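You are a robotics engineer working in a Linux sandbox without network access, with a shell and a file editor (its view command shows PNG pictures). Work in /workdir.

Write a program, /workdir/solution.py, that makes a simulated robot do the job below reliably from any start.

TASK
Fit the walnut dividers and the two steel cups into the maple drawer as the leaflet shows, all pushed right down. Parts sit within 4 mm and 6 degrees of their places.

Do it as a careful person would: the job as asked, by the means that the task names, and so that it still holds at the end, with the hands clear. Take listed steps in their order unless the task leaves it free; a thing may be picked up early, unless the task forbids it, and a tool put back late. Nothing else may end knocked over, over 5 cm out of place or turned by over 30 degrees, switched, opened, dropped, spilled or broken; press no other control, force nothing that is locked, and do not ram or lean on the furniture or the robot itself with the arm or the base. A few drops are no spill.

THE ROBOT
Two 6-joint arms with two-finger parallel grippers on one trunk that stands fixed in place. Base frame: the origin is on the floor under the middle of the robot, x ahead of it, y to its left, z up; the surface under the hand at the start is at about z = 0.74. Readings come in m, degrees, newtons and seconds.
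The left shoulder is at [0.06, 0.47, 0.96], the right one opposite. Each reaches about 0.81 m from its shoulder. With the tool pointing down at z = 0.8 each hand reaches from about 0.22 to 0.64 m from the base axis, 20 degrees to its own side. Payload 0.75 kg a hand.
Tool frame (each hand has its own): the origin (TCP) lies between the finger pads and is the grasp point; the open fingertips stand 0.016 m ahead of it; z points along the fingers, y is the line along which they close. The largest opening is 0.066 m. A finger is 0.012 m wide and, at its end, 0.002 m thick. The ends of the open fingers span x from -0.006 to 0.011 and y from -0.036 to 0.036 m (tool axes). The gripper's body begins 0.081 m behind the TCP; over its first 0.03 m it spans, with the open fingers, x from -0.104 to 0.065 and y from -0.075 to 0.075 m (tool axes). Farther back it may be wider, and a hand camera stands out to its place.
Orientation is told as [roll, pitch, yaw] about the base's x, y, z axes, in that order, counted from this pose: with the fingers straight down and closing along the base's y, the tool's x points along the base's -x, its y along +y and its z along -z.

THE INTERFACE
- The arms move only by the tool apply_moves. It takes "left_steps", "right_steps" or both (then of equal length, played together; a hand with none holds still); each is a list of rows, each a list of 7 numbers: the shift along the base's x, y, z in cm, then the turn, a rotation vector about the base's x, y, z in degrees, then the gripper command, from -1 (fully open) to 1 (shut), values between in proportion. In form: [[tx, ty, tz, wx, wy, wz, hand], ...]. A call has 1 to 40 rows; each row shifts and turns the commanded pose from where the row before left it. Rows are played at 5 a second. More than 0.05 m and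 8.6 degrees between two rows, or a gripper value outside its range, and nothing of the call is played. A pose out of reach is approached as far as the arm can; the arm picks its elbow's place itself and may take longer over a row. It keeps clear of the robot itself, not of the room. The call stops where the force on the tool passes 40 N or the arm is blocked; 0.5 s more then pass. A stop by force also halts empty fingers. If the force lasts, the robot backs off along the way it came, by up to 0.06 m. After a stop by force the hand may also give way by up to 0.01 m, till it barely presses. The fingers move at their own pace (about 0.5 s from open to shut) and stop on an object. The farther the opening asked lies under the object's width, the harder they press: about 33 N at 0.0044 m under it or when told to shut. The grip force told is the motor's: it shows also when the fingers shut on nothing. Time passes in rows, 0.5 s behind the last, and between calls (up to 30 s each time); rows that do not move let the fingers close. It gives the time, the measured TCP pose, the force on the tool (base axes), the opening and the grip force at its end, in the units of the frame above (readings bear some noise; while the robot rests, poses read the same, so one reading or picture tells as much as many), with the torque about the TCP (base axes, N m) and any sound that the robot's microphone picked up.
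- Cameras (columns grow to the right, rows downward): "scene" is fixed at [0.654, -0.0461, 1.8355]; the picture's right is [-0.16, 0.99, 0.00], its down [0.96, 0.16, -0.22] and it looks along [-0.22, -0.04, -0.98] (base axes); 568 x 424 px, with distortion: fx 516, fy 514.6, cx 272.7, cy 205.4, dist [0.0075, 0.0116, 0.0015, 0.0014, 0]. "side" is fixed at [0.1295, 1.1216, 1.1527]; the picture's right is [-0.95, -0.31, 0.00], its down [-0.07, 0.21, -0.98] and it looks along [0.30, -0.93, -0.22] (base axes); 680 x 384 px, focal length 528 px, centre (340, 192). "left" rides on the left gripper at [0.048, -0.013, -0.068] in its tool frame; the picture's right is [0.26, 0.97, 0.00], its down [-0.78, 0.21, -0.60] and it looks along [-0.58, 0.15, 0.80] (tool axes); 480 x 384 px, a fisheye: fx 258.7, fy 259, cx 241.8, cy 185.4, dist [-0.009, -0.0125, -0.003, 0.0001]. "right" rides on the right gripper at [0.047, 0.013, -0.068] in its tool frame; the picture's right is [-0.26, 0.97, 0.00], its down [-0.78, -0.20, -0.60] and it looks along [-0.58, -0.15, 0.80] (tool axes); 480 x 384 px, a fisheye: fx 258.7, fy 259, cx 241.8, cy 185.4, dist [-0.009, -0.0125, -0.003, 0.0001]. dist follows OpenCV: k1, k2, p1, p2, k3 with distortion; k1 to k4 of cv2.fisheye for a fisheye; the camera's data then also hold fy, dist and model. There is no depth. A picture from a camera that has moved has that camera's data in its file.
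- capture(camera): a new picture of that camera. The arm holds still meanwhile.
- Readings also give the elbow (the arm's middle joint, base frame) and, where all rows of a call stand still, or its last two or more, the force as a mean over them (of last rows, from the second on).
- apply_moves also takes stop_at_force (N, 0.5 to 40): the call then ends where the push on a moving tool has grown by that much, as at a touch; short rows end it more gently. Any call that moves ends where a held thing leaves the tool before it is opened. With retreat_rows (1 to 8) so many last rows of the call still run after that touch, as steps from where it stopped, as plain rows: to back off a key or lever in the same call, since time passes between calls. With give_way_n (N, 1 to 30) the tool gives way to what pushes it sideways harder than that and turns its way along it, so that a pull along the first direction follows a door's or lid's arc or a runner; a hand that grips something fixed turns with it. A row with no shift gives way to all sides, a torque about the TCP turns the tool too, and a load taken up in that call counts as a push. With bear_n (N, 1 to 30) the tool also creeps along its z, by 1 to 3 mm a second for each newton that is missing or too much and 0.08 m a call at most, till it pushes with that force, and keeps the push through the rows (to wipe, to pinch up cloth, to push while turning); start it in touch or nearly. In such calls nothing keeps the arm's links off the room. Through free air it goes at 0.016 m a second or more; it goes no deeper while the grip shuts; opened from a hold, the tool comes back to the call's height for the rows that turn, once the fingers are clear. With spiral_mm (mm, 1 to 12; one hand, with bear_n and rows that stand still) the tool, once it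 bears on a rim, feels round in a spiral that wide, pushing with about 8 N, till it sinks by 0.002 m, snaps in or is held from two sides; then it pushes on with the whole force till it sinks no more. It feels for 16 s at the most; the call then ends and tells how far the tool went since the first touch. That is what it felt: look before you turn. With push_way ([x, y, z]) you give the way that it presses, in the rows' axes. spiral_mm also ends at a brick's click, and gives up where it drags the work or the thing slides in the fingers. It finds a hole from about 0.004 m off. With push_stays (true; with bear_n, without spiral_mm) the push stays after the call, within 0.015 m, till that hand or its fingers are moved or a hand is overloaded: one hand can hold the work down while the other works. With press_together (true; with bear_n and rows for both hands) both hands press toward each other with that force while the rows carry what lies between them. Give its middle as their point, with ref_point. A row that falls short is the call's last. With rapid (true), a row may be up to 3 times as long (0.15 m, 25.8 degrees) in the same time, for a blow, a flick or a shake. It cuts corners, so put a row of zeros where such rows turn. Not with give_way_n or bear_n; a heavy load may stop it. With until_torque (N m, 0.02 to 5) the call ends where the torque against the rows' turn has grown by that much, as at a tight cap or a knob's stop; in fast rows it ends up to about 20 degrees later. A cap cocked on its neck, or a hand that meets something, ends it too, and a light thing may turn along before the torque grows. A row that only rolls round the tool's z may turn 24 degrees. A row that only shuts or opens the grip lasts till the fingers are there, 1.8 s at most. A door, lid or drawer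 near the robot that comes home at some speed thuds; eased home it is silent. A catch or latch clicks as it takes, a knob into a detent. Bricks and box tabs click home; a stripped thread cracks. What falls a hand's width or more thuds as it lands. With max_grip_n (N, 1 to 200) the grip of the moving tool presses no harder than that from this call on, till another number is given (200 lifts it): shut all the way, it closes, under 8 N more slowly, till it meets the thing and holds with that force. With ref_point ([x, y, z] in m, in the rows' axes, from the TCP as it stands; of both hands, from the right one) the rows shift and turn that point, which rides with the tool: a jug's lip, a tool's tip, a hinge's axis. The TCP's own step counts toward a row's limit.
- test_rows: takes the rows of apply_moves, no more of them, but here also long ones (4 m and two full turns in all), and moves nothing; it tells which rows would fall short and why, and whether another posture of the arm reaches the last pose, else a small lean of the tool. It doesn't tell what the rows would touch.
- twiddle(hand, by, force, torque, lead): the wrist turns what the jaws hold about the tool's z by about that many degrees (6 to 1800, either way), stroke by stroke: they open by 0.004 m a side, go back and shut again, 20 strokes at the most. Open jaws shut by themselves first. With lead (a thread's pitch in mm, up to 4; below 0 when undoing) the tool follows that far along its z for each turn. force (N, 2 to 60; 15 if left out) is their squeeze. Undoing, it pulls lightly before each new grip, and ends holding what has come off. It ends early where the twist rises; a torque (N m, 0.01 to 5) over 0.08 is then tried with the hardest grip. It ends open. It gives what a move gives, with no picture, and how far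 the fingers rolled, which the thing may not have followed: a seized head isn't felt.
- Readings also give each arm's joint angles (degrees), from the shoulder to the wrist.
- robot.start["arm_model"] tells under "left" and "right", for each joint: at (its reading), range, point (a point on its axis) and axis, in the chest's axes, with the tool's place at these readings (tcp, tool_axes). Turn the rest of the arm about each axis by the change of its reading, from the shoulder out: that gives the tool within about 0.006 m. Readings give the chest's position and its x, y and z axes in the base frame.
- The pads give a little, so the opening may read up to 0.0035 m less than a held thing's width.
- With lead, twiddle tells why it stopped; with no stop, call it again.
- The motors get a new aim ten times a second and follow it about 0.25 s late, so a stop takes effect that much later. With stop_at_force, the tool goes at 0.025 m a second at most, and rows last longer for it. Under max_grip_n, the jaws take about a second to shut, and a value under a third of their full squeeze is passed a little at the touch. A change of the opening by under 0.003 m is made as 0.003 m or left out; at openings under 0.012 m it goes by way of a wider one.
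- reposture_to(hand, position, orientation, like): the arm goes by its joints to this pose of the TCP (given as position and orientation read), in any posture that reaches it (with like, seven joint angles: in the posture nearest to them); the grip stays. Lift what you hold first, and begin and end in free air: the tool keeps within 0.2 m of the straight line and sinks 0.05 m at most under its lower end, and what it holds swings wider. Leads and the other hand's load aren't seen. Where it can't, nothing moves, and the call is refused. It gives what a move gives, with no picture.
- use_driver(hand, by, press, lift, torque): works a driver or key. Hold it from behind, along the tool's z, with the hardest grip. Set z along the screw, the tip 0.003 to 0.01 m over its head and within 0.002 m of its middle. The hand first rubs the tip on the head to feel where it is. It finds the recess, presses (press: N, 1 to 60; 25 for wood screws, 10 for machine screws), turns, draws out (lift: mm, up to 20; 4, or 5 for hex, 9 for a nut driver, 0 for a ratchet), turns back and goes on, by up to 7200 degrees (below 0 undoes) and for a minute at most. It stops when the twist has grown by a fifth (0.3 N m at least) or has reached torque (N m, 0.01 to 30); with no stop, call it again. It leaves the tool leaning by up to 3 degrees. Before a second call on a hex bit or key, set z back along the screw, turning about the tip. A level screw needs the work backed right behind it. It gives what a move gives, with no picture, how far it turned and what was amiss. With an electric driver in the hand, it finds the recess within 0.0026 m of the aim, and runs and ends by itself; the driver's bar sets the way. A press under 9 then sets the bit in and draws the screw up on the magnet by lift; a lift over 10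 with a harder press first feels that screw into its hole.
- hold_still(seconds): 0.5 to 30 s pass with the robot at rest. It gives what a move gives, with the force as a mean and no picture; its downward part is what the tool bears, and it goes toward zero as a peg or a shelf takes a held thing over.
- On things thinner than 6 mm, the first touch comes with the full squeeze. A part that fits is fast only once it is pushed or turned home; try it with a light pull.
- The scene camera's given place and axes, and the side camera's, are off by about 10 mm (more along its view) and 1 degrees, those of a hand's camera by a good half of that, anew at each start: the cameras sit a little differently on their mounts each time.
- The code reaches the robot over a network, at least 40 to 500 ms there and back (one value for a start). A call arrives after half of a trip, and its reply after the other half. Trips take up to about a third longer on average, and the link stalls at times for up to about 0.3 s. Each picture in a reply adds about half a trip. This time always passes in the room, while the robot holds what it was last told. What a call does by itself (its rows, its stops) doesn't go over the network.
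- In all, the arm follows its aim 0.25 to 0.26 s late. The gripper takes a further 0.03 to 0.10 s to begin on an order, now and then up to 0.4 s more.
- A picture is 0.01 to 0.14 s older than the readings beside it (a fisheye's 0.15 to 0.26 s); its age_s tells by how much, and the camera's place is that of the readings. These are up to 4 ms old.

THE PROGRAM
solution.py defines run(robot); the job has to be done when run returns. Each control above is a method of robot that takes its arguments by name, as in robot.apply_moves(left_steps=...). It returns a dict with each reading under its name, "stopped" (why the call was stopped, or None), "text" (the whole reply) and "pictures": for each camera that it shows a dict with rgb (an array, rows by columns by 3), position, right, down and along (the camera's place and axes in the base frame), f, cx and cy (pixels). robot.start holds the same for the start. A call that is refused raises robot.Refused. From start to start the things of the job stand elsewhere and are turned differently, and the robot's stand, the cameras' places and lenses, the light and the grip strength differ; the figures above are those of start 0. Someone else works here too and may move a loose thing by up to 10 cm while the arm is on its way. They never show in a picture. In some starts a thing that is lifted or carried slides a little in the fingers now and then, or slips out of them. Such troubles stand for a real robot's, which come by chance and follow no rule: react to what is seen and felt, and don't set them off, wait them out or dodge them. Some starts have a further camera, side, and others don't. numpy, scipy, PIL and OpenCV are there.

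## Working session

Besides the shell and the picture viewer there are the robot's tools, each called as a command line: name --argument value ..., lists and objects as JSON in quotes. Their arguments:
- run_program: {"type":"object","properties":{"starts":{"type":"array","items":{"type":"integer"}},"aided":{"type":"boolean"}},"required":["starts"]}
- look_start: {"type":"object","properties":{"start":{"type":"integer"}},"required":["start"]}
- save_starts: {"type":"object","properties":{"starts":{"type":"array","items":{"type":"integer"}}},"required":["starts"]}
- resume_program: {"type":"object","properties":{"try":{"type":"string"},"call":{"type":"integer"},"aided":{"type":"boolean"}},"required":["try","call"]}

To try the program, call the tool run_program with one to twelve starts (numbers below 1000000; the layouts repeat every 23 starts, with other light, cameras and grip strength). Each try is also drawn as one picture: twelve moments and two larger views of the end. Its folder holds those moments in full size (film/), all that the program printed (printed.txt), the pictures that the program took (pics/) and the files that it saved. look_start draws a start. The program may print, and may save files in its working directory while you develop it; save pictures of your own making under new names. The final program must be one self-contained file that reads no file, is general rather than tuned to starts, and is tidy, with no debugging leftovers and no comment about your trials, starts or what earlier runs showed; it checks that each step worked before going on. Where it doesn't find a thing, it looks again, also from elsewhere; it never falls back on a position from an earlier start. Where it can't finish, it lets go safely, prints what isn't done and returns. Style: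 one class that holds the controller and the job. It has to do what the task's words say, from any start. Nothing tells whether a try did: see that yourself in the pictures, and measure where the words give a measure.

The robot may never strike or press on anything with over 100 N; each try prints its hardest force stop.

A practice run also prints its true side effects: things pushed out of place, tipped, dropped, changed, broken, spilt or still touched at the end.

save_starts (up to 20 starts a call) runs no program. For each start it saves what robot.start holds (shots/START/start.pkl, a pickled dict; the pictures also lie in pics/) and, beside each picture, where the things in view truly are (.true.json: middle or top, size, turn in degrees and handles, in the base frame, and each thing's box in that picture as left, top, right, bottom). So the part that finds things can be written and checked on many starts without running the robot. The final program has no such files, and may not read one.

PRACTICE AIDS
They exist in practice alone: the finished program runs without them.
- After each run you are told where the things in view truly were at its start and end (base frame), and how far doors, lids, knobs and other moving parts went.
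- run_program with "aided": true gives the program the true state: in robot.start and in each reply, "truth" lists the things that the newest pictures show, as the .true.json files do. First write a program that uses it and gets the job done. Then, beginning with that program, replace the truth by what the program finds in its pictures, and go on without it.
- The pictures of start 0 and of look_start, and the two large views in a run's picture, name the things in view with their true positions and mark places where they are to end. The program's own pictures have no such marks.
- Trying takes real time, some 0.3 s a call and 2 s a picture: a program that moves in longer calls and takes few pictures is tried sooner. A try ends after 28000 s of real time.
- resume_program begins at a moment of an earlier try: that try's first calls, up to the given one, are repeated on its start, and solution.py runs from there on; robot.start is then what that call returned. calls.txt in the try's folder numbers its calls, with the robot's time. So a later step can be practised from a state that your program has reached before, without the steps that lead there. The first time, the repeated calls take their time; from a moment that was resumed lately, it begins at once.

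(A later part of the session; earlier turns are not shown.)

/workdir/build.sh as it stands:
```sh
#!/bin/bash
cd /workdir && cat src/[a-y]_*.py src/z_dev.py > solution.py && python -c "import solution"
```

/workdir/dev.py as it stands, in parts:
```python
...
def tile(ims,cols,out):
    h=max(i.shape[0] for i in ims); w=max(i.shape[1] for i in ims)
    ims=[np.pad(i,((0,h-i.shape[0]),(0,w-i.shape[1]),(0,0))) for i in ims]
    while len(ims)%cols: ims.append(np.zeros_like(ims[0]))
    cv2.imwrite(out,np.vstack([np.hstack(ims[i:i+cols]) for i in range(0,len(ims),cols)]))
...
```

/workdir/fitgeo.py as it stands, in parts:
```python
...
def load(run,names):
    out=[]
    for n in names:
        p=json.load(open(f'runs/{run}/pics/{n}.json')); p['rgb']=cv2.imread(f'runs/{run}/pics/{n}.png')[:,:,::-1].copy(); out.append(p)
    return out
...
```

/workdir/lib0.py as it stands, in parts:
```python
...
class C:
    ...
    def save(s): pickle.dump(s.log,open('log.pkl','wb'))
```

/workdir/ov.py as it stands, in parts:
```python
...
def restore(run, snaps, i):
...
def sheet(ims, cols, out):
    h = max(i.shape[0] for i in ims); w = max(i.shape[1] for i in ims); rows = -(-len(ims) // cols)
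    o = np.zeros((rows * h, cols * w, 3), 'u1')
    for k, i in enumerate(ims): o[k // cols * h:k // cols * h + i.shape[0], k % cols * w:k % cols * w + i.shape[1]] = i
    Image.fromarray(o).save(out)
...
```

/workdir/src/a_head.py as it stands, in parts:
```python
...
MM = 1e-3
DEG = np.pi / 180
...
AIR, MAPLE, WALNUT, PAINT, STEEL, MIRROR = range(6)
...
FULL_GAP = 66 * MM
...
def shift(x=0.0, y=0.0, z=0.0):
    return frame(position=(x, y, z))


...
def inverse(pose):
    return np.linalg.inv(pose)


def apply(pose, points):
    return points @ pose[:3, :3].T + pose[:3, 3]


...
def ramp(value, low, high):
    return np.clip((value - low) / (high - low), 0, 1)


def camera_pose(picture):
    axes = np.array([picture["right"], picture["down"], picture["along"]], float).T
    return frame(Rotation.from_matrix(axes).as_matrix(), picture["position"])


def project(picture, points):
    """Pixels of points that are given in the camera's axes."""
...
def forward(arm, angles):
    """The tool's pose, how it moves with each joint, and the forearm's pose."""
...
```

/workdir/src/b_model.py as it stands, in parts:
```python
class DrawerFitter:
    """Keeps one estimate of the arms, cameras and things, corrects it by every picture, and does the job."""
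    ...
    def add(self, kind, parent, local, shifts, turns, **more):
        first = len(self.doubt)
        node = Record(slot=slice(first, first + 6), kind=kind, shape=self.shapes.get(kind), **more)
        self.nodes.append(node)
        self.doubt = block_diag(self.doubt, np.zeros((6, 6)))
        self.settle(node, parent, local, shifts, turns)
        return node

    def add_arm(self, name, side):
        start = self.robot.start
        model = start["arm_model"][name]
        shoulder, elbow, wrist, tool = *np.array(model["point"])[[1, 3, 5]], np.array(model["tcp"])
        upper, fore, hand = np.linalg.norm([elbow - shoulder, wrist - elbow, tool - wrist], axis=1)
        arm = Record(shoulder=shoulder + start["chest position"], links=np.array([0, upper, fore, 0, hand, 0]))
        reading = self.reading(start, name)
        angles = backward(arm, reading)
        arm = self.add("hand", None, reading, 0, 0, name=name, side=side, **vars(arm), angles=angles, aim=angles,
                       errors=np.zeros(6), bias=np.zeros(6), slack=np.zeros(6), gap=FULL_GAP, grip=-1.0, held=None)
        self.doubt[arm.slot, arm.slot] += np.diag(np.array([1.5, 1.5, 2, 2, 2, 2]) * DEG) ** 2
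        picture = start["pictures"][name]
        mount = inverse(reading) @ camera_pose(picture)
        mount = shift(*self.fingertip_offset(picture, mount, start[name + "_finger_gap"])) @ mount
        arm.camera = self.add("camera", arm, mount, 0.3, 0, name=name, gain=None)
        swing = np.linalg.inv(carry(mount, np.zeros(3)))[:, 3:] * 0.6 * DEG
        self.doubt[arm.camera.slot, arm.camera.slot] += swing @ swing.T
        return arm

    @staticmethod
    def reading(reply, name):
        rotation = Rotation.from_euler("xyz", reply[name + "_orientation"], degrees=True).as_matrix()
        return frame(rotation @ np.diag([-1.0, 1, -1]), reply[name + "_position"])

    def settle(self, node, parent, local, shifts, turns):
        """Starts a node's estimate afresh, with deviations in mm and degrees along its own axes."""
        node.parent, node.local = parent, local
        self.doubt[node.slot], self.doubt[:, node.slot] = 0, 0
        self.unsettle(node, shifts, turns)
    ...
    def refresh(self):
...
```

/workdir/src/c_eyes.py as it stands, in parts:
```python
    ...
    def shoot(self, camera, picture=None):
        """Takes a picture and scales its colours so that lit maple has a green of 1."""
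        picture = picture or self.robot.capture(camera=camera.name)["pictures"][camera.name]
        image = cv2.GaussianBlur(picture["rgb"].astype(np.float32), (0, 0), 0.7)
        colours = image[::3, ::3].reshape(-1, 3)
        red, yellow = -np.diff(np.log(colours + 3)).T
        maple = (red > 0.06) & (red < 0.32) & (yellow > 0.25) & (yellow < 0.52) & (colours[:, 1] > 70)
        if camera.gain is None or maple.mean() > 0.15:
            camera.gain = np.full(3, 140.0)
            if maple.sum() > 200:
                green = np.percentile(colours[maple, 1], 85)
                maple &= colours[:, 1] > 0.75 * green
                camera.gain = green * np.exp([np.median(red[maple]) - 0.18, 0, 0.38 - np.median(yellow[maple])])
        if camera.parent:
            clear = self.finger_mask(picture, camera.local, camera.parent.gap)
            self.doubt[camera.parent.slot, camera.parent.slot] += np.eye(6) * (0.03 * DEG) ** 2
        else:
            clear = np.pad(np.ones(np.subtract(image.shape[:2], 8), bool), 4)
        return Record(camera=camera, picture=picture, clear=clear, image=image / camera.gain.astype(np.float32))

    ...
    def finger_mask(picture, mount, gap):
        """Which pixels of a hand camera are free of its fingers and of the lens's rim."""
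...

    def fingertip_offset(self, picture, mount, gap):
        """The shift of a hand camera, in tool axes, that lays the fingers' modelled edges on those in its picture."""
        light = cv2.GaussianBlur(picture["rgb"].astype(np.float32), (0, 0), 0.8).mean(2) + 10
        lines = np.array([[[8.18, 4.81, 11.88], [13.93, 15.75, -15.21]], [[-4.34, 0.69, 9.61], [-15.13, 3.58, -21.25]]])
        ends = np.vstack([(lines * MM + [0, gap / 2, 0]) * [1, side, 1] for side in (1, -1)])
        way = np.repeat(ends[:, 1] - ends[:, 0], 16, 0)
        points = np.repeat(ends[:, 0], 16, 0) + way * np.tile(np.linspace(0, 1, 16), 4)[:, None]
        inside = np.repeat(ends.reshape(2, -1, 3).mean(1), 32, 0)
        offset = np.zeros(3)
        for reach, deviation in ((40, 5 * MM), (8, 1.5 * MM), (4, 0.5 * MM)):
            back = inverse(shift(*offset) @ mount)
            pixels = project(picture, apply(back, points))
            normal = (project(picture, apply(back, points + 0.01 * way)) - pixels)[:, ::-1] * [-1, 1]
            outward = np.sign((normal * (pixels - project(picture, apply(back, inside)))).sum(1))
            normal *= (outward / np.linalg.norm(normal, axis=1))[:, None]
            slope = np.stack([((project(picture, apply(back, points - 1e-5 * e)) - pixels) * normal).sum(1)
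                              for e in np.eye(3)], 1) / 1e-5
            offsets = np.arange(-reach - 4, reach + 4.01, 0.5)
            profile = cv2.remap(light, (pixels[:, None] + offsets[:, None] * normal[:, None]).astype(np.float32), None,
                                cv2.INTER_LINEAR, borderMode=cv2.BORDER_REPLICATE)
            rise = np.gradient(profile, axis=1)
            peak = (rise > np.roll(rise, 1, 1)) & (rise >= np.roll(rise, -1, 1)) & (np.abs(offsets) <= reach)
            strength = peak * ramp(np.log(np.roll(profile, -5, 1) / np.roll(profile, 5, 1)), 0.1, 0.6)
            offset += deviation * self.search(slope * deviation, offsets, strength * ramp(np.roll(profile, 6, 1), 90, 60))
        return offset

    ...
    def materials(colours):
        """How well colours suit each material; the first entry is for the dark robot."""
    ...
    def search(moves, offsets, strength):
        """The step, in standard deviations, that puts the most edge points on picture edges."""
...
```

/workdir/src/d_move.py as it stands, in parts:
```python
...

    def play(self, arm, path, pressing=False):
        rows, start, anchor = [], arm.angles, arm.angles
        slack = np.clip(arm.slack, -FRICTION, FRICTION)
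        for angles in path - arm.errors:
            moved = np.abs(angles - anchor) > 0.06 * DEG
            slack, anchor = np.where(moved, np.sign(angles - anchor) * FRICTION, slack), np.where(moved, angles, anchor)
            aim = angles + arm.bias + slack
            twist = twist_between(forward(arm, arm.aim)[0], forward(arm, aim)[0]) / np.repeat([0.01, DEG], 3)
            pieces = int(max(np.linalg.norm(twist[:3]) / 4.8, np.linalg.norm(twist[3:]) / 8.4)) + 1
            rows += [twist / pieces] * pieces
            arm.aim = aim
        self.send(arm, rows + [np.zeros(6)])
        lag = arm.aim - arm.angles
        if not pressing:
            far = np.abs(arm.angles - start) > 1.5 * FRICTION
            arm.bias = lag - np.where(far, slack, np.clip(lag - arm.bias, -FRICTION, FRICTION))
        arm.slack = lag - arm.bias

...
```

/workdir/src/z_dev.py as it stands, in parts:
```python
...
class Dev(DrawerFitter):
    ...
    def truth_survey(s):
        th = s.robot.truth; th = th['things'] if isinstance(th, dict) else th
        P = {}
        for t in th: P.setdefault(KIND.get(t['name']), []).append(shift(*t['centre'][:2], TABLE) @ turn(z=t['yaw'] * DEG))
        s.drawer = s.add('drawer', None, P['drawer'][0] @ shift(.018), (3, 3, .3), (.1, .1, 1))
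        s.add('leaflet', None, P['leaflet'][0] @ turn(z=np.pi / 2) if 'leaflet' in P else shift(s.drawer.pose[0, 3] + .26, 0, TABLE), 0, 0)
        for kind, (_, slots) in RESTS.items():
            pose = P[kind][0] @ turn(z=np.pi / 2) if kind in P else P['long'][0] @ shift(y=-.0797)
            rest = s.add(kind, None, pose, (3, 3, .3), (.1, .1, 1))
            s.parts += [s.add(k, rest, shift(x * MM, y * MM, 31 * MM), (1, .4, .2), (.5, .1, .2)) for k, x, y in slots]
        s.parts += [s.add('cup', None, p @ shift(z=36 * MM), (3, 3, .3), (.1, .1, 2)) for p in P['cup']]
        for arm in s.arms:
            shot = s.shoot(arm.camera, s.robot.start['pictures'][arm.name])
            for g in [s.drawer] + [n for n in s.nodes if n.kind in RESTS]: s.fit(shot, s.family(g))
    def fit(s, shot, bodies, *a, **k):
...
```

View /workdir/tmp/z.png

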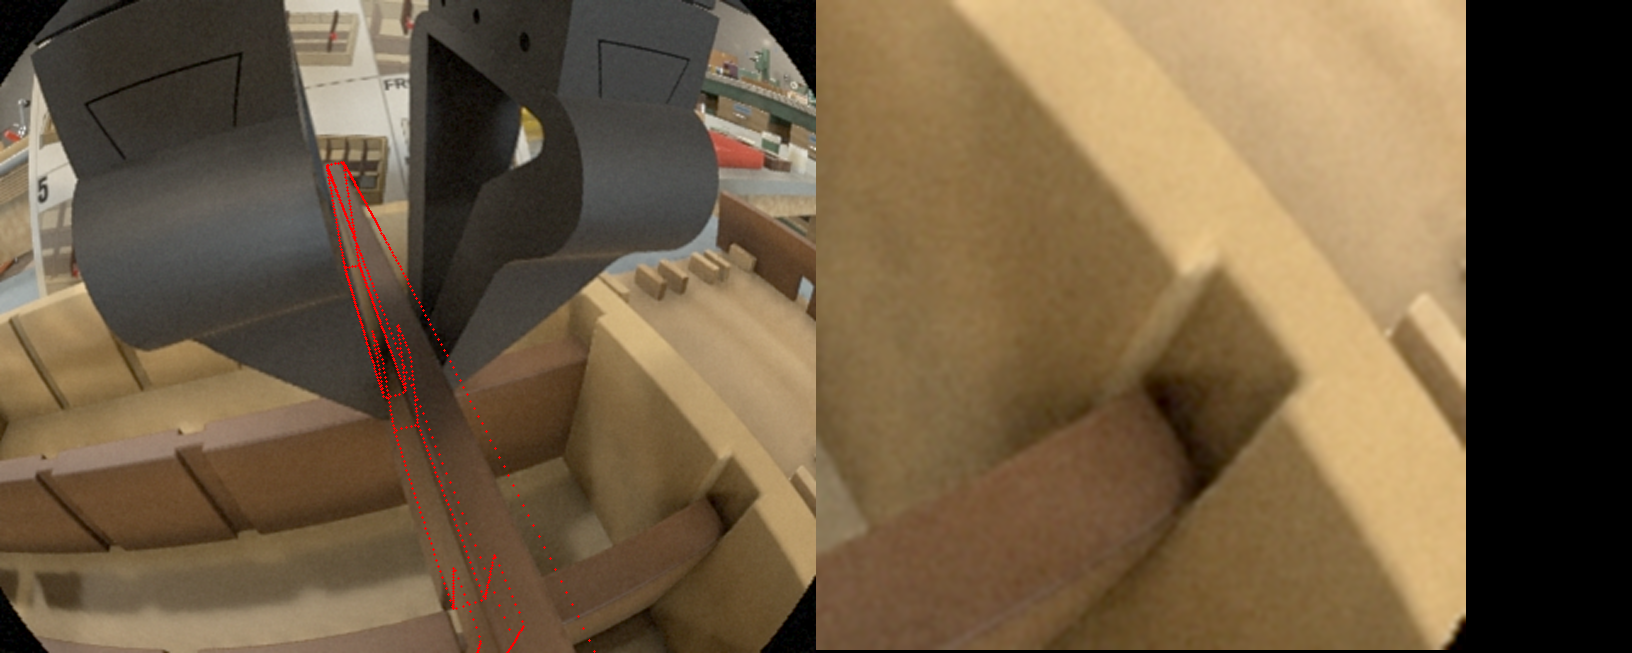

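```bash
cd /workdir; cat > t3.py <<'EOF'
from ov import *
np.set_printoptions(precision=1)
for run in ['runs/009_start1','runs/009_start5']:
    snaps,moves=pickle.load(open(run+'/snaps.pkl','rb')); n0=pickle.loads(snaps[0])['nodes']
    for i in [1,5,10,14,30,60,100,120,130,180,250,330,420]:
        if i>=len(snaps): break
        n=pickle.loads(snaps[i])['nodes']; out=[]
        for c in (1,3):
            d=n[c]['local']@inverse(n0[c]['local']); out+=[np.r_[d[:3,3]/MM,Rotation.from_matrix(d[:3,:3]).as_rotvec()/DEG], n[c-1]['errors']/DEG]
        print(run[-6:],i,*out)
run='runs/009_start1'; snaps,moves=pickle.load(open(run+'/snaps.pkl','rb')); ims=[]
for i,cam in ((0,3),(14,3),(125,3),(169,3)):
    j,shot,b,f=restore(run,snaps,i); c=j.nodes[cam]
    if shot.camera is not c:
        j,shot,b,f=restore(run,snaps,i+(3 if i==0 else 2)); c=shot.camera
    im=(255*(shot.picture['rgb']/255.)**.6).astype('u1'); cs,_=cv2.findContours(shot.clear.astype('u1'),cv2.RETR_LIST,cv2.CHAIN_APPROX_NONE); cv2.drawContours(im,cs,-1,(255,0,0),1)
    ims.append(cv2.resize(im[::-1,::-1],None,fx=1.5,fy=1.5)); print(f,c.parent.gap)
sheet(ims,2,'tmp/z.png')
EOF
python t3.py
```

```text
start1 1 [ 0.  -0.   0.  -0.2 -0.1 -0.1] [-0.5  0.   0.1  1.  -0.1 -0.8] [ 0.  0.  0.  0. -0. -0.] [0. 0. 0. 0. 0. 0.]
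start1 5 [ 0.  -0.   0.  -0.1 -0.1 -0.1] [-0.4 -0.   0.2  1.  -0.1 -0.7] [ 0.  -0.   0.  -0.3 -0.1  0.4] [ 0.4 -1.3  0.2  1.2  0.3  4.5]
start1 10 [ 0.  -0.   0.  -0.3 -0.4 -0.1] [-0.1  0.4 -0.1  1.   0.4 -0.5] [ 0.   0.  -0.1 -0.  -0.   0.4] [ 0.2 -2.4  2.5  1.3 -0.9  4.4]
start1 14 [ 0.  -0.   0.  -0.2 -0.3 -0. ] [ 0.1  0.3 -0.1  1.   0.4 -0.4] [ 0.1 -0.1 -0.1  0.4 -0.1 -0.1] [-0.8 -2.3  2.8  1.5 -1.3  3.5]
start1 30 [ 0.  -0.   0.  -0.2 -0.3 -0. ] [ 0.1  0.3 -0.   1.   0.3 -0.4] [ 0.1 -0.4 -0.1  0.4 -0.2  0.4] [-0.7 -2.3  2.9  1.4 -1.3  3.1]
start1 60 [ 0.  -0.2  0.  -0.1 -0.3 -0.1] [ 0.1  0.3 -0.4  0.7  0.2 -0.4] [ 0.1 -0.5 -0.2  0.2 -0.2  0.4] [ 0.7 -1.9  2.4  1.1 -1.   4.8]
start1 100 [-0.  -0.3  0.1 -0.  -0.4 -0.3] [ 0.1  0.3 -0.3  0.7  0.3 -0.2] [ 0.1 -0.5 -0.2  0.2 -0.2  0.4] [ 0.8 -1.8  2.4  1.  -0.9  4.9]
start1 120 [-0.  -0.3  0.1 -0.  -0.4 -0.3] [ 0.1  0.2 -0.1  0.7  0.1 -0.2] [ 0.1 -0.5 -0.3  0.1 -0.2  0.3] [ 0.3 -1.9  1.7  1.5 -0.6  4.2]
start1 130 [-0.  -0.3  0.1 -0.  -0.4 -0.3] [ 0.1  0.2 -0.1  0.7  0.1 -0.3] [ 0.1 -0.4 -0.3  0.  -0.2  0.3] [ 0.3 -1.9  1.7  1.6 -0.6  4.1]
start1 180 [-0.  -0.3  0.1 -0.1 -0.4 -0.3] [ 0.1  0.1 -0.2  0.8  0.  -0.4] [ 0.1 -0.4 -0.3  0.  -0.2  0.4] [ 0.2 -1.8  1.8  1.6 -0.6  4.1]
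start5 1 [-0.   0.  -0.   0.5  0.3 -0. ] [ 2.3 -0.  -0.5 -4.1  0.1 -0.3] [ 0.  0.  0.  0. -0.  0.] [0. 0. 0. 0. 0. 0.]
start5 5 [-0.   0.  -0.   0.5  0.3 -0. ] [ 2.4 -0.1 -0.4 -4.   0.1 -0.1] [ 0.   0.  -0.   0.2 -0.4  0. ] [ 1.8  0.5  0.2 -3.9 -0.4  0.5]
start5 10 [-0.1  0.  -0.  -0.4  0.1  0.1] [ 3.  -1.   0.2 -5.7  2.   1.3] [ 0.   0.  -0.  -0.  -0.1  0.1] [ 1.3  0.6 -0.6 -4.2  0.4  0.4]
start5 14 [-0.1  0.  -0.  -0.5  0.1  0.1] [ 3.1 -0.8 -0.1 -5.8  2.2  1.4] [ 0.   0.  -0.   0.1  0.2  0.2] [ 1.4  0.8 -0.4 -4.4 -0.2  0.1]
start5 30 [-0.1  0.  -0.  -0.5  0.2  0.1] [ 3.1 -0.9 -0.1 -5.8  2.1  1.3] [ 0.  -0.2 -0.   0.2  0.2  0.4] [ 1.4  0.6 -0.2 -4.6 -0.5  0.1]
start5 60 [-0.   0.   0.  -0.2  0.2  0.1] [ 2.9 -0.5 -0.7 -5.8  2.7  1.1] [-0.  -0.2 -0.   0.2  0.3  0.3] [ 1.5  0.8 -0.6 -4.6 -0.2 -0.1]
start5 100 [-0.   0.  -0.  -0.   0.4  0.1] [ 2.8  0.3 -1.1 -5.7  4.1  0.8] [ 0.  -0.2 -0.   0.2  0.3  0.4] [ 1.4  0.7 -0.2 -4.8 -0.2 -0.1]
start5 120 [-0.   0.  -0.  -0.1  0.5  0.1] [ 2.7  0.2 -1.2 -5.8  4.3  0.8] [ 0.  -0.3  0.   0.2  0.3  0.3] [ 1.1  0.9 -0.7 -4.   0.9 -0.7]
start5 130 [-0.1 -0.2  0.   0.3  0.6  0. ] [ 2.7  0.1 -0.9 -6.   3.3  1.1] [ 0.  -0.3  0.   0.2  0.3  0.3] [ 1.1  0.9 -0.8 -4.   0.8 -0.6]
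start5 180 [-0.1 -0.5  0.   0.4  0.7 -0. ] [ 2.5  0.  -0.9 -5.5  3.4  0.7] [ 0.1 -0.3  0.   0.2  0.3  0.3] [ 1.3  0.7 -0.8 -4.4  0.5 -0.1]
start5 250 [ 0.  -0.2  0.1  0.3  0.6  0. ] [ 2.8  0.1 -1.2 -5.9  3.2  1. ] [ 0.1 -0.2  0.1  0.2  0.3  0.3] [ 1.3  0.6 -0.6 -4.2  0.3 -0.5]
start5 330 [ 0.1 -0.   0.1  0.2  0.5  0.1] [ 2.6  0.  -0.7 -5.7  3.5  0.9] [ 0.1 -0.3  0.1  0.2  0.3  0.3] [ 1.3  0.5  0.1 -4.   0.1 -0.7]
start5 420 [ 0.  -0.   0.2  0.2  0.5  0. ] [ 2.6  0.2 -1.5 -5.9  3.7  1.1] [ 0.1 -0.3  0.1  0.1  0.2  0.3] [ 1.5  0.6 -0.8 -4.4  0.3  0.1]
runs/009_start1/pics/000_right.png 0.066
runs/009_start1/pics/021_right.png 0.0114
runs/009_start1/pics/162_right.png 0.006
runs/009_start1/pics/199_right.png 0.006
```

View /workdir/tmp/z.png

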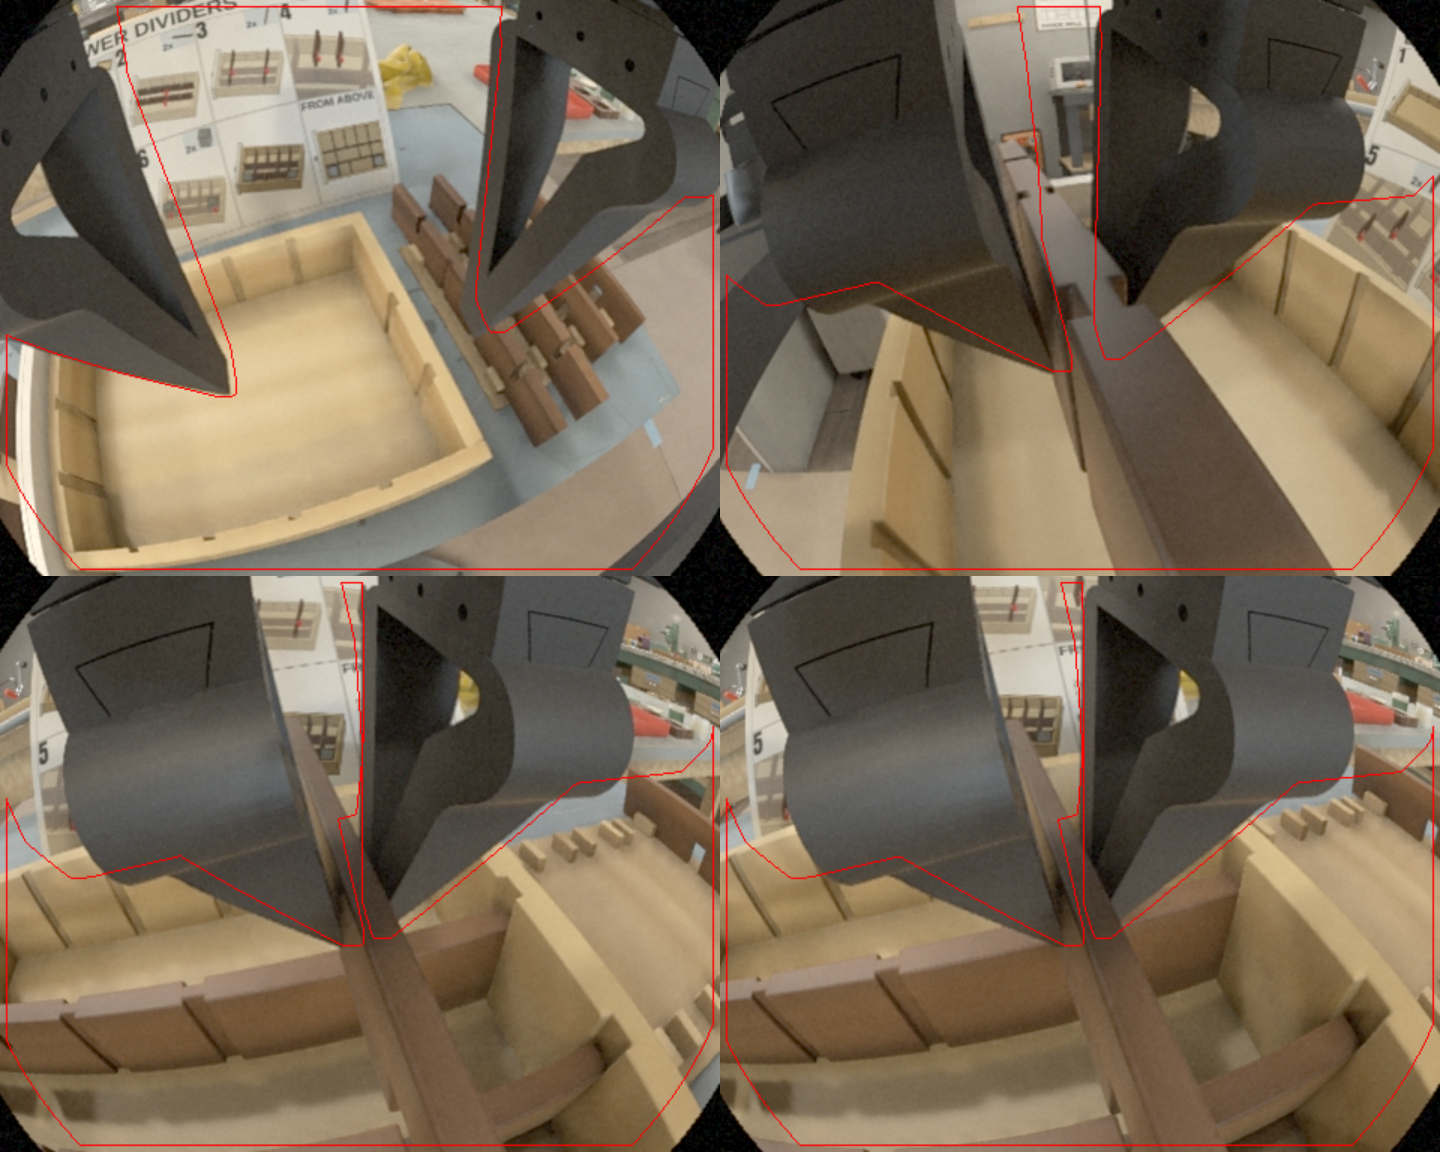

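```bash
cd /workdir; python - <<'EOF'
p='src/c_eyes.py'; s=open(p).read()
old=s[s.index("    def fingertip_offset"):s.index("    @staticmethod\n    def materials")]
new='''    def calibrate(self, camera, shots):
        """Shifts a hand camera's estimate until the fingers' modelled outlines lie on those in its pictures."""
        lines = np.array([[[8.18, 4.81, 11.88], [13.93, 15.75, -15.21]], [[-4.34, 0.69, 9.61], [-15.13, 3.58, -21.25]]]) * MM
        for reach, deviation in ((40, 5 * MM), (8, 1.5 * MM), (4, 0.5 * MM)):
            offsets, back, slopes, strengths = np.arange(-reach - 4, reach + 4.01, 0.5), inverse(camera.local), [], []
            for shot, side in product(shots, (1, -1)):
                ends = (lines + [0, shot.gap / 2, 0]) * [1, side, 1]
                way = np.repeat(ends[:, 1] - ends[:, 0], 16, 0)
                points = np.repeat(ends[:, 0], 16, 0) + way * np.tile(np.linspace(0, 1, 16), 2)[:, None]
                pixels, ahead, inside, *moved = (project(shot.picture, apply(back, each)) for each in (
                    points, points + 0.01 * way, ends.mean((0, 1)), *(points - 1e-5 * np.eye(3)[:, None])))
                normal = (ahead - pixels)[:, ::-1] * [-1, 1]
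                normal *= (np.sign((normal * (pixels - inside)).sum(1)) / np.linalg.norm(normal, axis=1))[:, None]
                slopes.append(((np.array(moved) - pixels) * normal).sum(2).T / 1e-5)
                colours = cv2.remap(shot.image, (pixels[:, None] + offsets[:, None] * normal[:, None]).astype(np.float32), None,
                                    cv2.INTER_LINEAR, borderMode=cv2.BORDER_REPLICATE)
                change = np.linalg.norm(np.gradient(colours, axis=1), axis=2)
                peak = (change > np.roll(change, 1, 1)) & (change >= np.roll(change, -1, 1)) & (np.abs(offsets) <= reach)
                dark = self.materials(colours)[AIR]
                strengths.append(peak * ramp(change, 0.01, 0.05) * np.roll(dark, 6, 1) * (1 - np.roll(dark, -6, 1)))
            camera.local = shift(*deviation * self.search(np.vstack(slopes) * deviation, offsets, np.vstack(strengths))) @ camera.local
        self.refresh()
        for shot in shots:
            shot.clear = self.finger_mask(shot.picture, camera.local, shot.gap)

'''
s=s.replace(old,new)
s=s.replace("return Record(camera=camera, picture=picture, clear=clear, image","return Record(camera=camera, picture=picture, clear=clear, gap=camera.parent and camera.parent.gap,\n                      image")
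open(p,'w').write(s)
p='src/b_model.py'; s=open(p).read()
s=s.replace('''        picture = start["pictures"][name]
        mount = inverse(reading) @ camera_pose(picture)
        mount = shift(*self.fingertip_offset(picture, mount, start[name + "_finger_gap"])) @ mount
        arm.camera = self.add("camera", arm, mount, 0.3, 0''','''        mount = inverse(reading) @ camera_pose(start["pictures"][name])
        arm.camera = self.add("camera", arm, mount, 0.5, 0''')
s=s.replace("gap=FULL_GAP, grip=-1.0",'gap=start[name + "_finger_gap"], grip=-1.0')
open(p,'w').write(s)
p='src/z_dev.py'; s=open(p).read()
s=s.replace("""s.robot.start['pictures'][arm.name])
""","""s.robot.start['pictures'][arm.name]); s.calibrate(arm.camera, [shot])
""")
open(p,'w').write(s)
EOF
./build.sh; cat > t4.py <<'EOF'
from ov import *
np.set_printoptions(precision=1)
for run,sn in [('runs/009_start1',1),('runs/009_start5',5),('runs/008_start8',8)]:
    snaps,moves=pickle.load(open(run+'/snaps.pkl','rb'))
    st=pickle.load(open(f'shots/{sn}/start.pkl','rb')); seen=set(); res={'left':[],'right':[]}
    for i in range(len(snaps)):
        h=pickle.loads(snaps[i]); key=(h['pic'],h['cam']); arm=h['nodes'][h['cam']-1]
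        if key in seen or arm['gap']<.013 or (len(seen)>8 and i%5): continue
        seen.add(key); j,shot,b,f=restore(run,snaps,i); c=shot.camera
        if c.parent.held: continue
        m0=inverse(DrawerFitter.reading(st,c.name))@camera_pose(st['pictures'][c.name]); old=(c.local[:3,3]-m0[:3,3])/MM; c.local=m0
        j.calibrate(c,[shot]); res[c.name].append(np.r_[shot.gap/MM,(c.local[:3,3]-m0[:3,3])/MM,old])
    for k,v in res.items():
        if v: print(run,k,'old',v[0][4:],' '.join(str(x[:4]) for x in v[:14]))
EOF
python t4.py
```

```text
runs/009_start1 left old [-2.9  5.6 -0.5] [66.  -2.9  5.6 -0.4] [66.  -2.9  5.6 -0.3] [66.  -2.9  5.6 -0.3] [66.  -2.9  5.6 -0.2] [66.  -2.9  5.6 -0.4] [66.  -2.9  5.6 -0.4] [66.  -2.9  5.6 -0.2] [66.  -2.5  5.3 -0.8] [66.  -2.6  5.5 -0.8] [66.  -2.8  5.5 -0.4] [66.  -2.7  5.5 -0.3] [66.  -2.7  5.5 -0.4] [66.  -2.8  5.5 -0.3] [66.  -2.7  5.5 -0.4]
runs/009_start1 right old [-2.3  0.3  5.2] [66.   2.4 -1.8 -5.4] [40.   2.2 -1.9 -4.9] [40.   2.3 -1.9 -4.8] [40.   2.3 -1.9 -4.8] [40.4  1.4 -1.9 -2.6] [65.5  2.6 -1.8 -5.8] [65.5  2.6 -1.8 -5.8] [65.5  2.6 -1.8 -5.8] [65.5  2.6 -1.8 -5.6] [65.5  2.6 -1.8 -5.8] [65.5  2.6 -1.8 -5.8]
runs/009_start5 left old [-7.3  3.5  7.6] [66.  -7.3  3.5  7.5] [66.  -5.1  4.9 -0.6] [66.  -3.8 -0.4 -1.5] [66.  -3.8 -0.3 -1.3] [66.  -3.7 -0.4 -1.5] [66.  -4.3  0.2 -0.1] [66.  -4.  -0.1 -1. ] [66.  -4.2 -0.3 -2.9] [66.  -4.1 -0.4 -3.3] [66.  -7.5  3.4  5.9] [66.  -4.2  0.3  0. ] [66.  -3.7 -0.3 -1.5] [66.  -4.3  0.4 -0. ] [34.8 -7.3  3.5  7.5]
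runs/009_start5 right old [-1.7 -1.7 -5. ] [66.  -1.8 -1.7 -4.9] [40.  -2.2 -1.9 -3.8] [40.  -2.3 -2.1 -3.3] [40.  -1.4  4.1 -1. ] [40.2 -2.  -1.8 -4.2] [19.2 -4.  -2.8  1.4] [34.8 -2.1 -1.8 -3.7] [66.  -0.3 -1.7  1.7] [66.   0.1 -1.4  1.3] [66.   0.1 -1.5  1.5] [66.   1.2 -0.1 -2.4] [66.  -1.5 -1.4 -5.4] [66.  -1.5 -1.5 -5.4] [66.  -1.6 -1.5 -5.2]
runs/008_start8 left old [-2.4  2.  -1.4] [66.  -2.4  2.  -1.4]
runs/008_start8 right old [-1.9 -3.5  1. ] [66.  -1.9 -3.5  1. ] [40.  -1.8 -3.5  1. ] [40.  -1.8 -3.5  0.9] [40.  -1.9 -3.5  1.5] [19.1 -1.  -3.2 -0.7] [40.3 -1.8 -3.5  1. ] [40.3 -1.8 -3.5  1.1] [40.3 -1.6 -3.4  0.5]
```

```bash
cd /workdir; cat > t5.py <<'EOF'
from ov import *
run='runs/009_start5'; snaps,moves=pickle.load(open(run+'/snaps.pkl','rb')); st=pickle.load(open(f'shots/5/start.pkl','rb')); ims=[]
for i in (0,9,60,130):
    for k in range(i,i+6):
        j,shot,b,f=restore(run,snaps,k); c=shot.camera
        if not c.parent.held: break
    m0=inverse(DrawerFitter.reading(st,c.name))@camera_pose(st['pictures'][c.name]); c.local=m0; j.calibrate(c,[shot]); print(f,c.gain,(c.local[:3,3]-m0[:3,3])/MM)
    im=(255*(shot.picture['rgb']/255.)**.6).astype('u1'); cs,_=cv2.findContours(shot.clear.astype('u1'),cv2.RETR_LIST,cv2.CHAIN_APPROX_NONE); cv2.drawContours(im,cs,-1,(255,0,0),1)
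    ims.append(im[::-1,::-1]); ims.append(np.dstack([j.materials(shot.image)[0]*255]*3).astype('u1')[::-1,::-1])
sheet(ims,4,'tmp/z.png')
EOF
python t5.py
```

```text
runs/009_start5/pics/000_left.png [132.8 127.2 118.2] [-7.3  3.5  7.5]
runs/009_start5/pics/017_left.png [151.6 148.4 143.4] [-5.1  4.9 -0.6]
runs/009_start5/pics/075_left.png [180.4 178.2 176.2] [-1.6 -1.6  0.5]
runs/009_start5/pics/178_right.png [158.5 150.2 144.9] [ 1.2 -0.3 -1.1]
```

View /workdir/tmp/z.png

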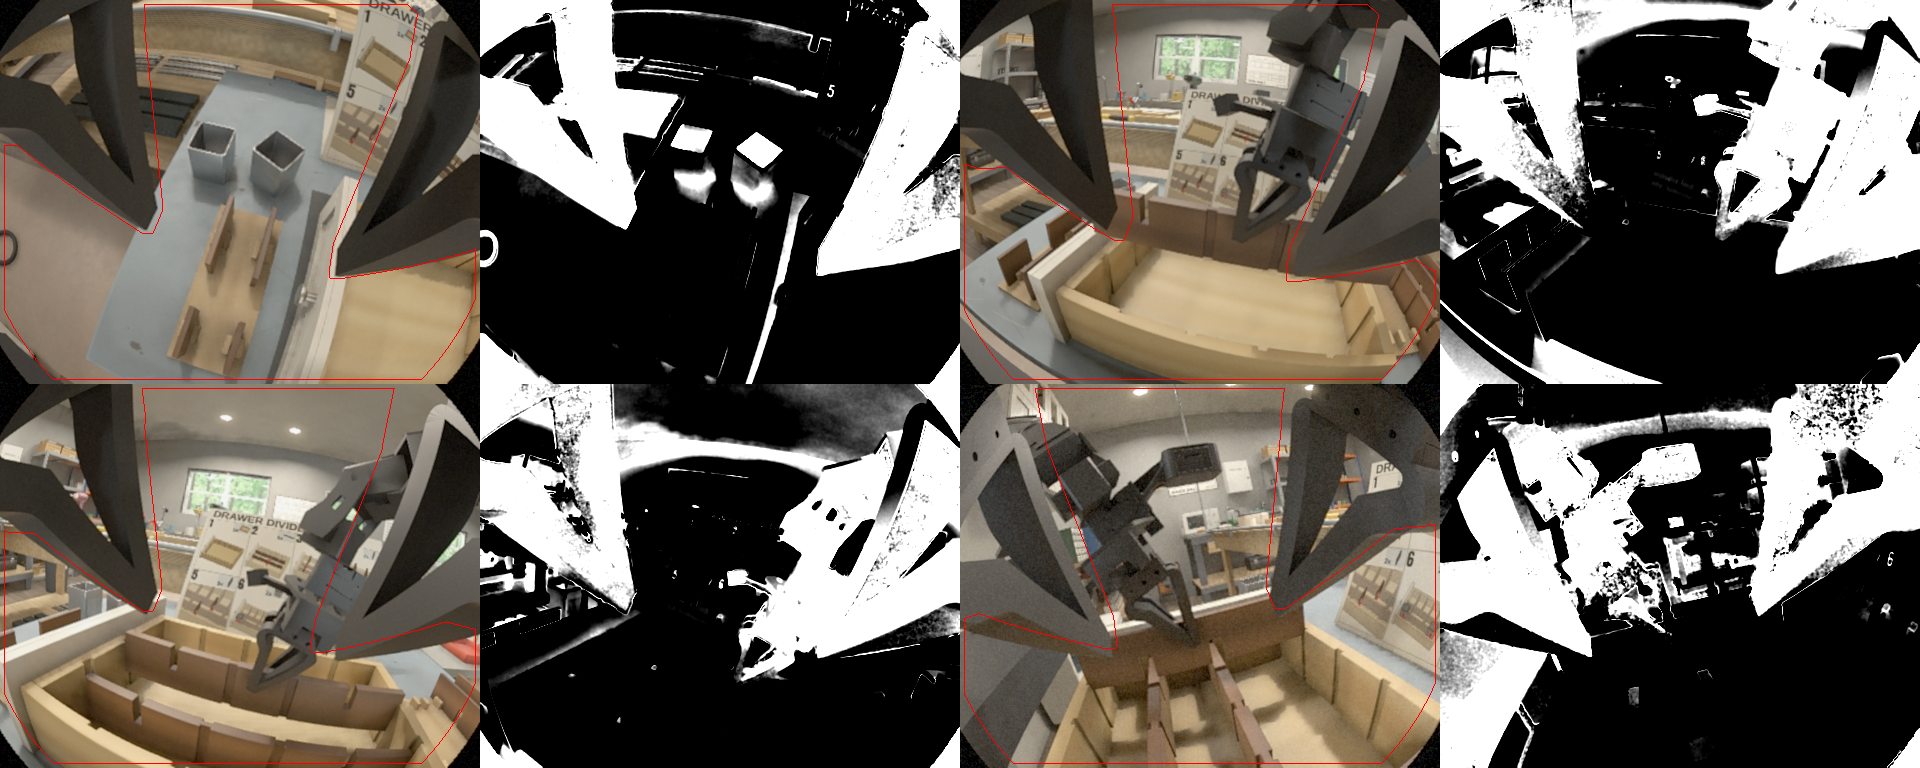

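```bash
cd /workdir; cat > t3.py <<'EOF'
from ov import *
import matplotlib; matplotlib.use('Agg'); import matplotlib.pyplot as plt
fig,ax=plt.subplots(2,6,figsize=(22,9))
for run,col in zip(sys.argv[1:],'rgbcmyk'):
    run=glob.glob('runs/'+run+'*')[0]
    snaps,moves=pickle.load(open(run+'/snaps.pkl','rb'))
    for name,mk in (('left','o'),('right','x')):
        ms=[m for m in moves if m['arm']==name]
        for m0,m1 in zip(ms,ms[1:]):
            if m1['pressing'] or m0['pressing'] or abs(m1['end']-m0['end']).max()>25*DEG or m1['held']!=m0['held']: continue
            want=(m1['path'][-1]-m1['start'])/DEG; err=(m1['end']-m1['path'][-1])/DEG
            prev=np.sign(m1['slack']); dl=((m1['aim']-m1['end'])-(m0['aim']-m0['end']))/DEG
            for k in range(6):
                ax[0,k].plot(np.clip(want[k]*prev[k],-4,4),err[k]*prev[k],col+mk,ms=4)
                ax[1,k].plot(np.clip((m1['end'][k]-m1['start'][k])/DEG*prev[k],-4,4),dl[k]*prev[k],col+mk,ms=4)
for k in range(6):
    for r in range(2): ax[r,k].grid()
    ax[0,k].set_title(f'joint {k}: error vs wanted (x prev dir)'); ax[1,k].set_title('dlag vs moved')
plt.tight_layout(); plt.savefig('tmp/z.png',dpi=80)
EOF
python t3.py 008 009_start5 009_start1
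```

```text
Traceback (most recent call last):
  File "/workdir/t3.py", line 2, in <module>
    import matplotlib; matplotlib.use('Agg'); import matplotlib.pyplot as plt
    ^^^^^^^^^^^^^^^^^
ModuleNotFoundError: No module named 'matplotlib'
```

View /workdir/tmp/z.png

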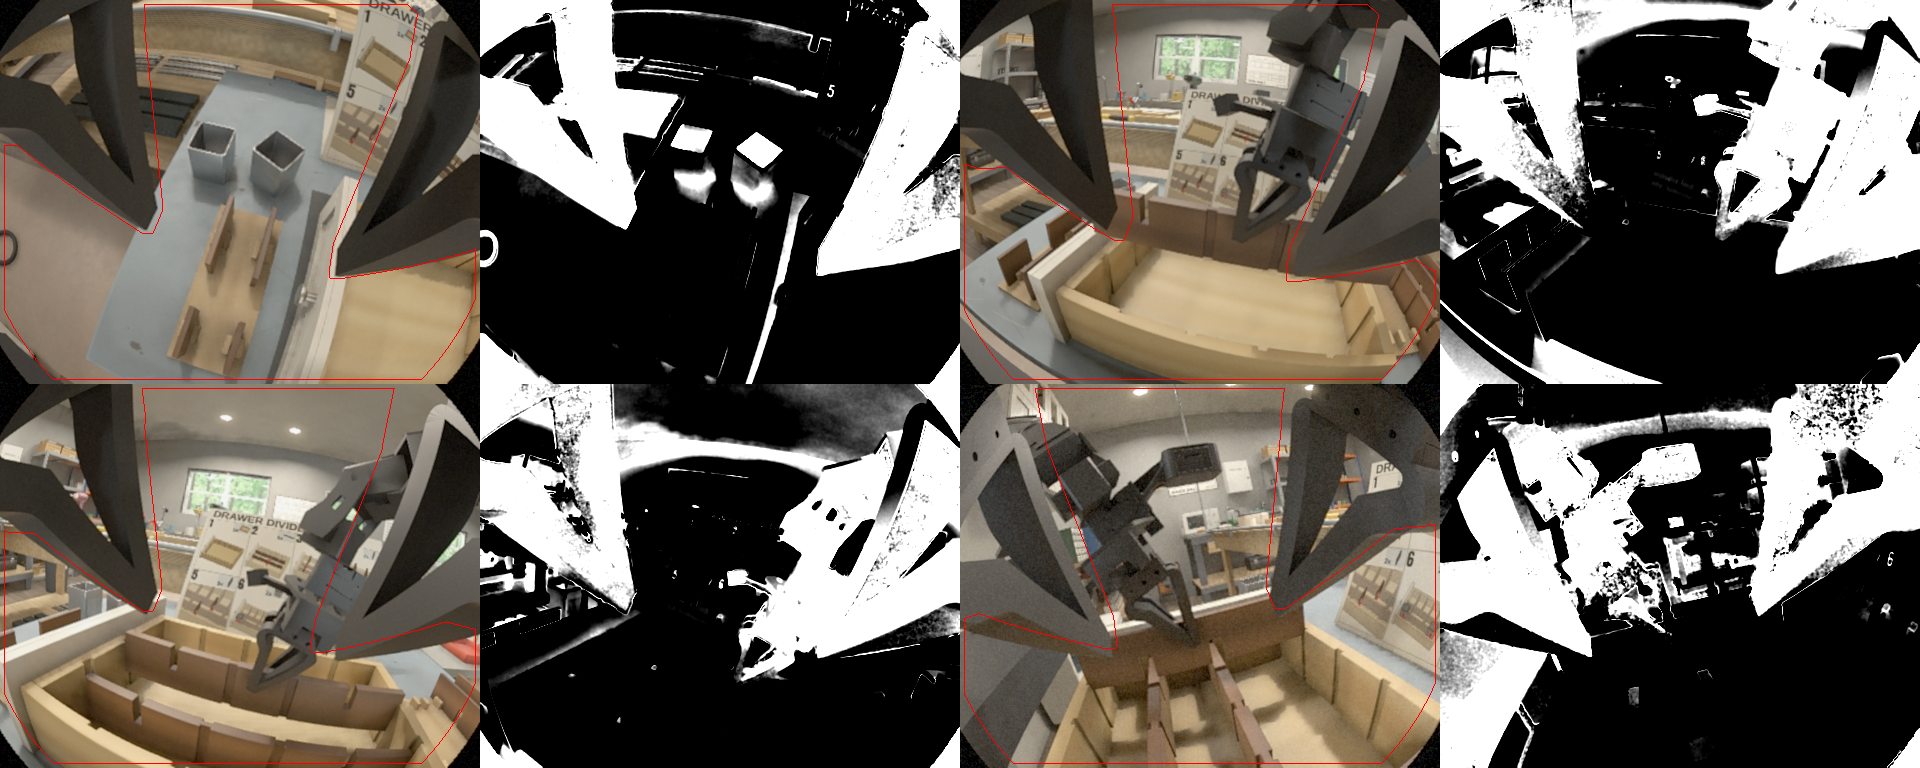

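```bash
cd /workdir; cat > t3.py <<'EOF'
from ov import *
W=300; im=np.full((2*W+0,6*W,3),255,'u1')
def P(r,k,x,y): return (int(k*W+W/2+x*W/8.6),int(r*W+W/2-np.clip(y,-2.1,2.1)*W/4.4))
for r in range(2):
    for k in range(6):
        for x in range(-4,5): cv2.line(im,P(r,k,x,-2),P(r,k,x,2),(150,)*3 if x==0 else (225,)*3)
        for y in np.arange(-2,2.1,.5): cv2.line(im,P(r,k,-4,y),P(r,k,4,y),(150,)*3 if y==0 else (225,)*3)
for run,col in zip(sys.argv[1:],[(255,0,0),(0,150,0),(0,0,255),(0,0,0),(200,120,0),(200,0,200)]):
    run=glob.glob('runs/'+run+'*')[0]
    snaps,moves=pickle.load(open(run+'/snaps.pkl','rb'))
    for name,mk in (('left',1),('right',-1)):
        ms=[m for m in moves if m['arm']==name]
        for m0,m1 in zip(ms,ms[1:]):
            if m1['pressing'] or m0['pressing'] or abs(m1['end']-m0['end']).max()>25*DEG or m1['held']!=m0['held']: continue
            want=(m1['path'][-1]-m1['start'])/DEG; err=(m1['end']-m1['path'][-1])/DEG
            prev=np.sign(m1['slack']); dl=((m1['aim']-m1['end'])-(m0['aim']-m0['end']))/DEG
            for k in range(6):
                cv2.circle(im,P(0,k,np.clip(want[k]*prev[k],-4,4),err[k]*prev[k]),2,col,mk)
                cv2.circle(im,P(1,k,np.clip((m1['end'][k]-m1['start'][k])/DEG*prev[k],-4,4),dl[k]*prev[k]),2,col,mk)
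Image.fromarray(im).save('tmp/z.png')
EOF
python t3.py 008 009_start5 009_start1
```

```text
(no output)
```

View /workdir/tmp/z.png

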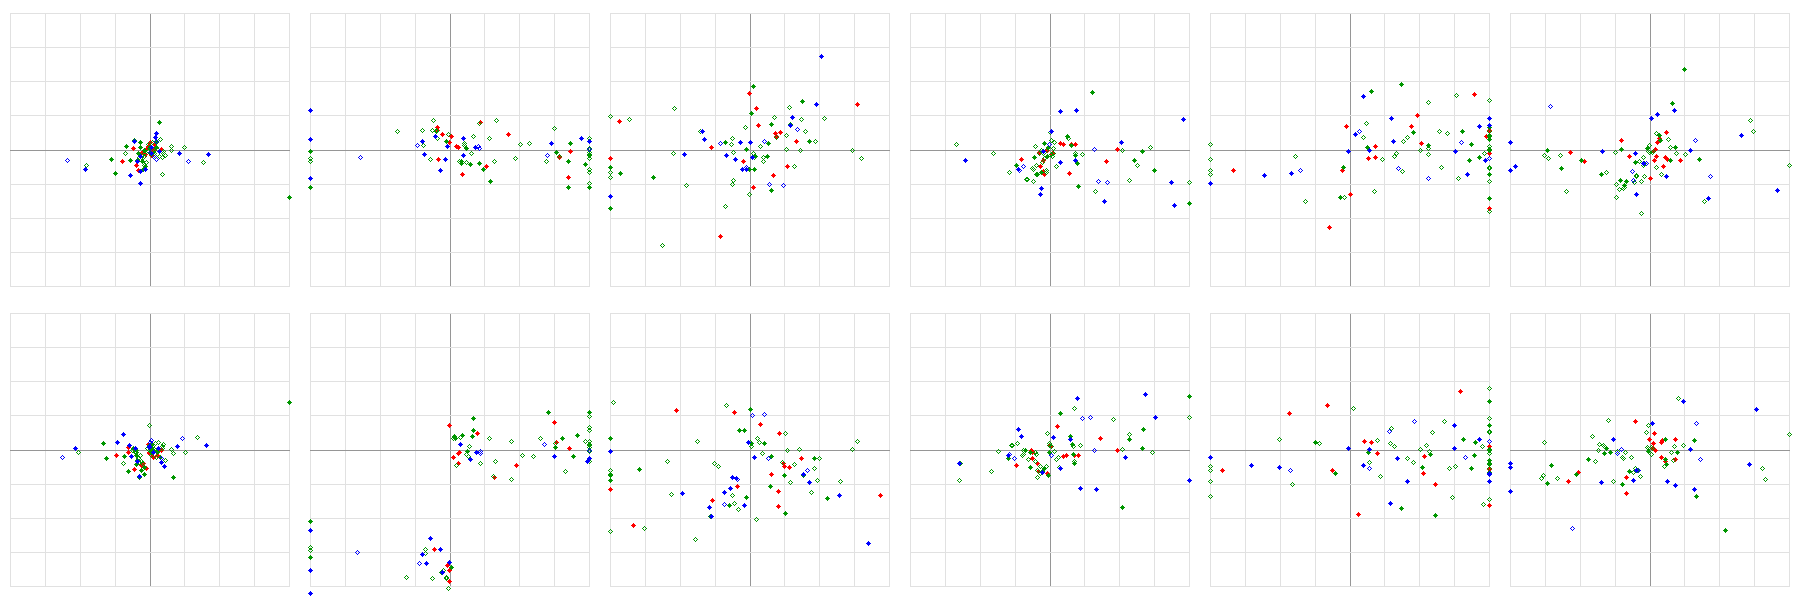

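```bash
cd /workdir; cat > t6.py <<'EOF'
from ov import *
from scipy.optimize import minimize
np.set_printoptions(precision=2)
seqs=[]
for run in sys.argv[1:]:
    run=glob.glob('runs/'+run+'*')[0]; snaps,moves=pickle.load(open(run+'/snaps.pkl','rb')); j=restore(run,snaps,0)[0]
    for a in j.arms:
        ms=[m for m in moves if m['arm']==a.name]
        for m in ms: m['J']=forward(a,m['end'])[1]
        seqs.append(ms)
def errs(f,al,w):
    out=[]
    for ms in seqs:
        b=np.zeros(6); d=np.zeros(6); last=None
        for m in ms:
            lag=m['aim']-m['end']; pts=np.vstack([m['start'],m['path'][:-1],m['end']]) if len(m['path'])>8 else np.vstack([m['start'],m['end']])
            for p,q in zip(pts,pts[1:]): d=np.clip(d+(q-p)/w,-1,1)
            e=lag-b-f*d; size=np.linalg.norm(m['J'][:3]@(m['end']-m['start']))+.2*abs(m['end']-m['start']).max()
            if m['pressing']: last=None; continue
            if size<.06 and last==m['held'] or size<.06 and last is None and not m['held']:
                out.append(np.r_[m['J'][:3]@e/MM,size/MM,last_size/MM]); b=b+al*e
            else: b=b+e
            last=m['held']; last_size=size
    return np.array(out)
def cost(p):
    e=errs(p[:6]*DEG,p[6],abs(p[7])*DEG); return np.mean(np.hypot(e[:,0],e[:,1])+.3*abs(e[:,2]))
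p0=np.r_[.13,.8,.35,.18,.3,.25,1,.03]; print(cost(p0))
for al in (1,.7,.5,.3):
    p=p0.copy(); p[6]=al; print(al,cost(p))
r=minimize(cost,p0,method='Powell',options=dict(maxiter=4,xtol=.02)); print(r.x,r.fun)
e=errs(r.x[:6]*DEG,r.x[6],abs(r.x[7])*DEG); h=np.hypot(e[:,0],e[:,1])
for lo,hi in ((0,8),(8,18),(18,60)):
    k=(e[:,3]>=lo)&(e[:,3]<hi); print(lo,hi,k.sum(),np.percentile(h[k],[50,90]),np.percentile(abs(e[k,2]),[50,90]))
EOF
python t6.py 008 009_start5 009_start1
```

```text
2.7069270315426075
1 2.7069270315426075
0.7 2.7398711895333396
0.5 2.8402215980442778
0.3 3.021752999873305
[0.05 0.78 0.3  0.09 0.16 0.25 0.99 0.02] 2.4923862881954277
0 8 11 [1.51 2.26] [ 2.6  10.99]
8 18 26 [1.27 2.6 ] [1.36 4.4 ]
18 60 43 [1.58 3.66] [1.11 3.5 ]
```

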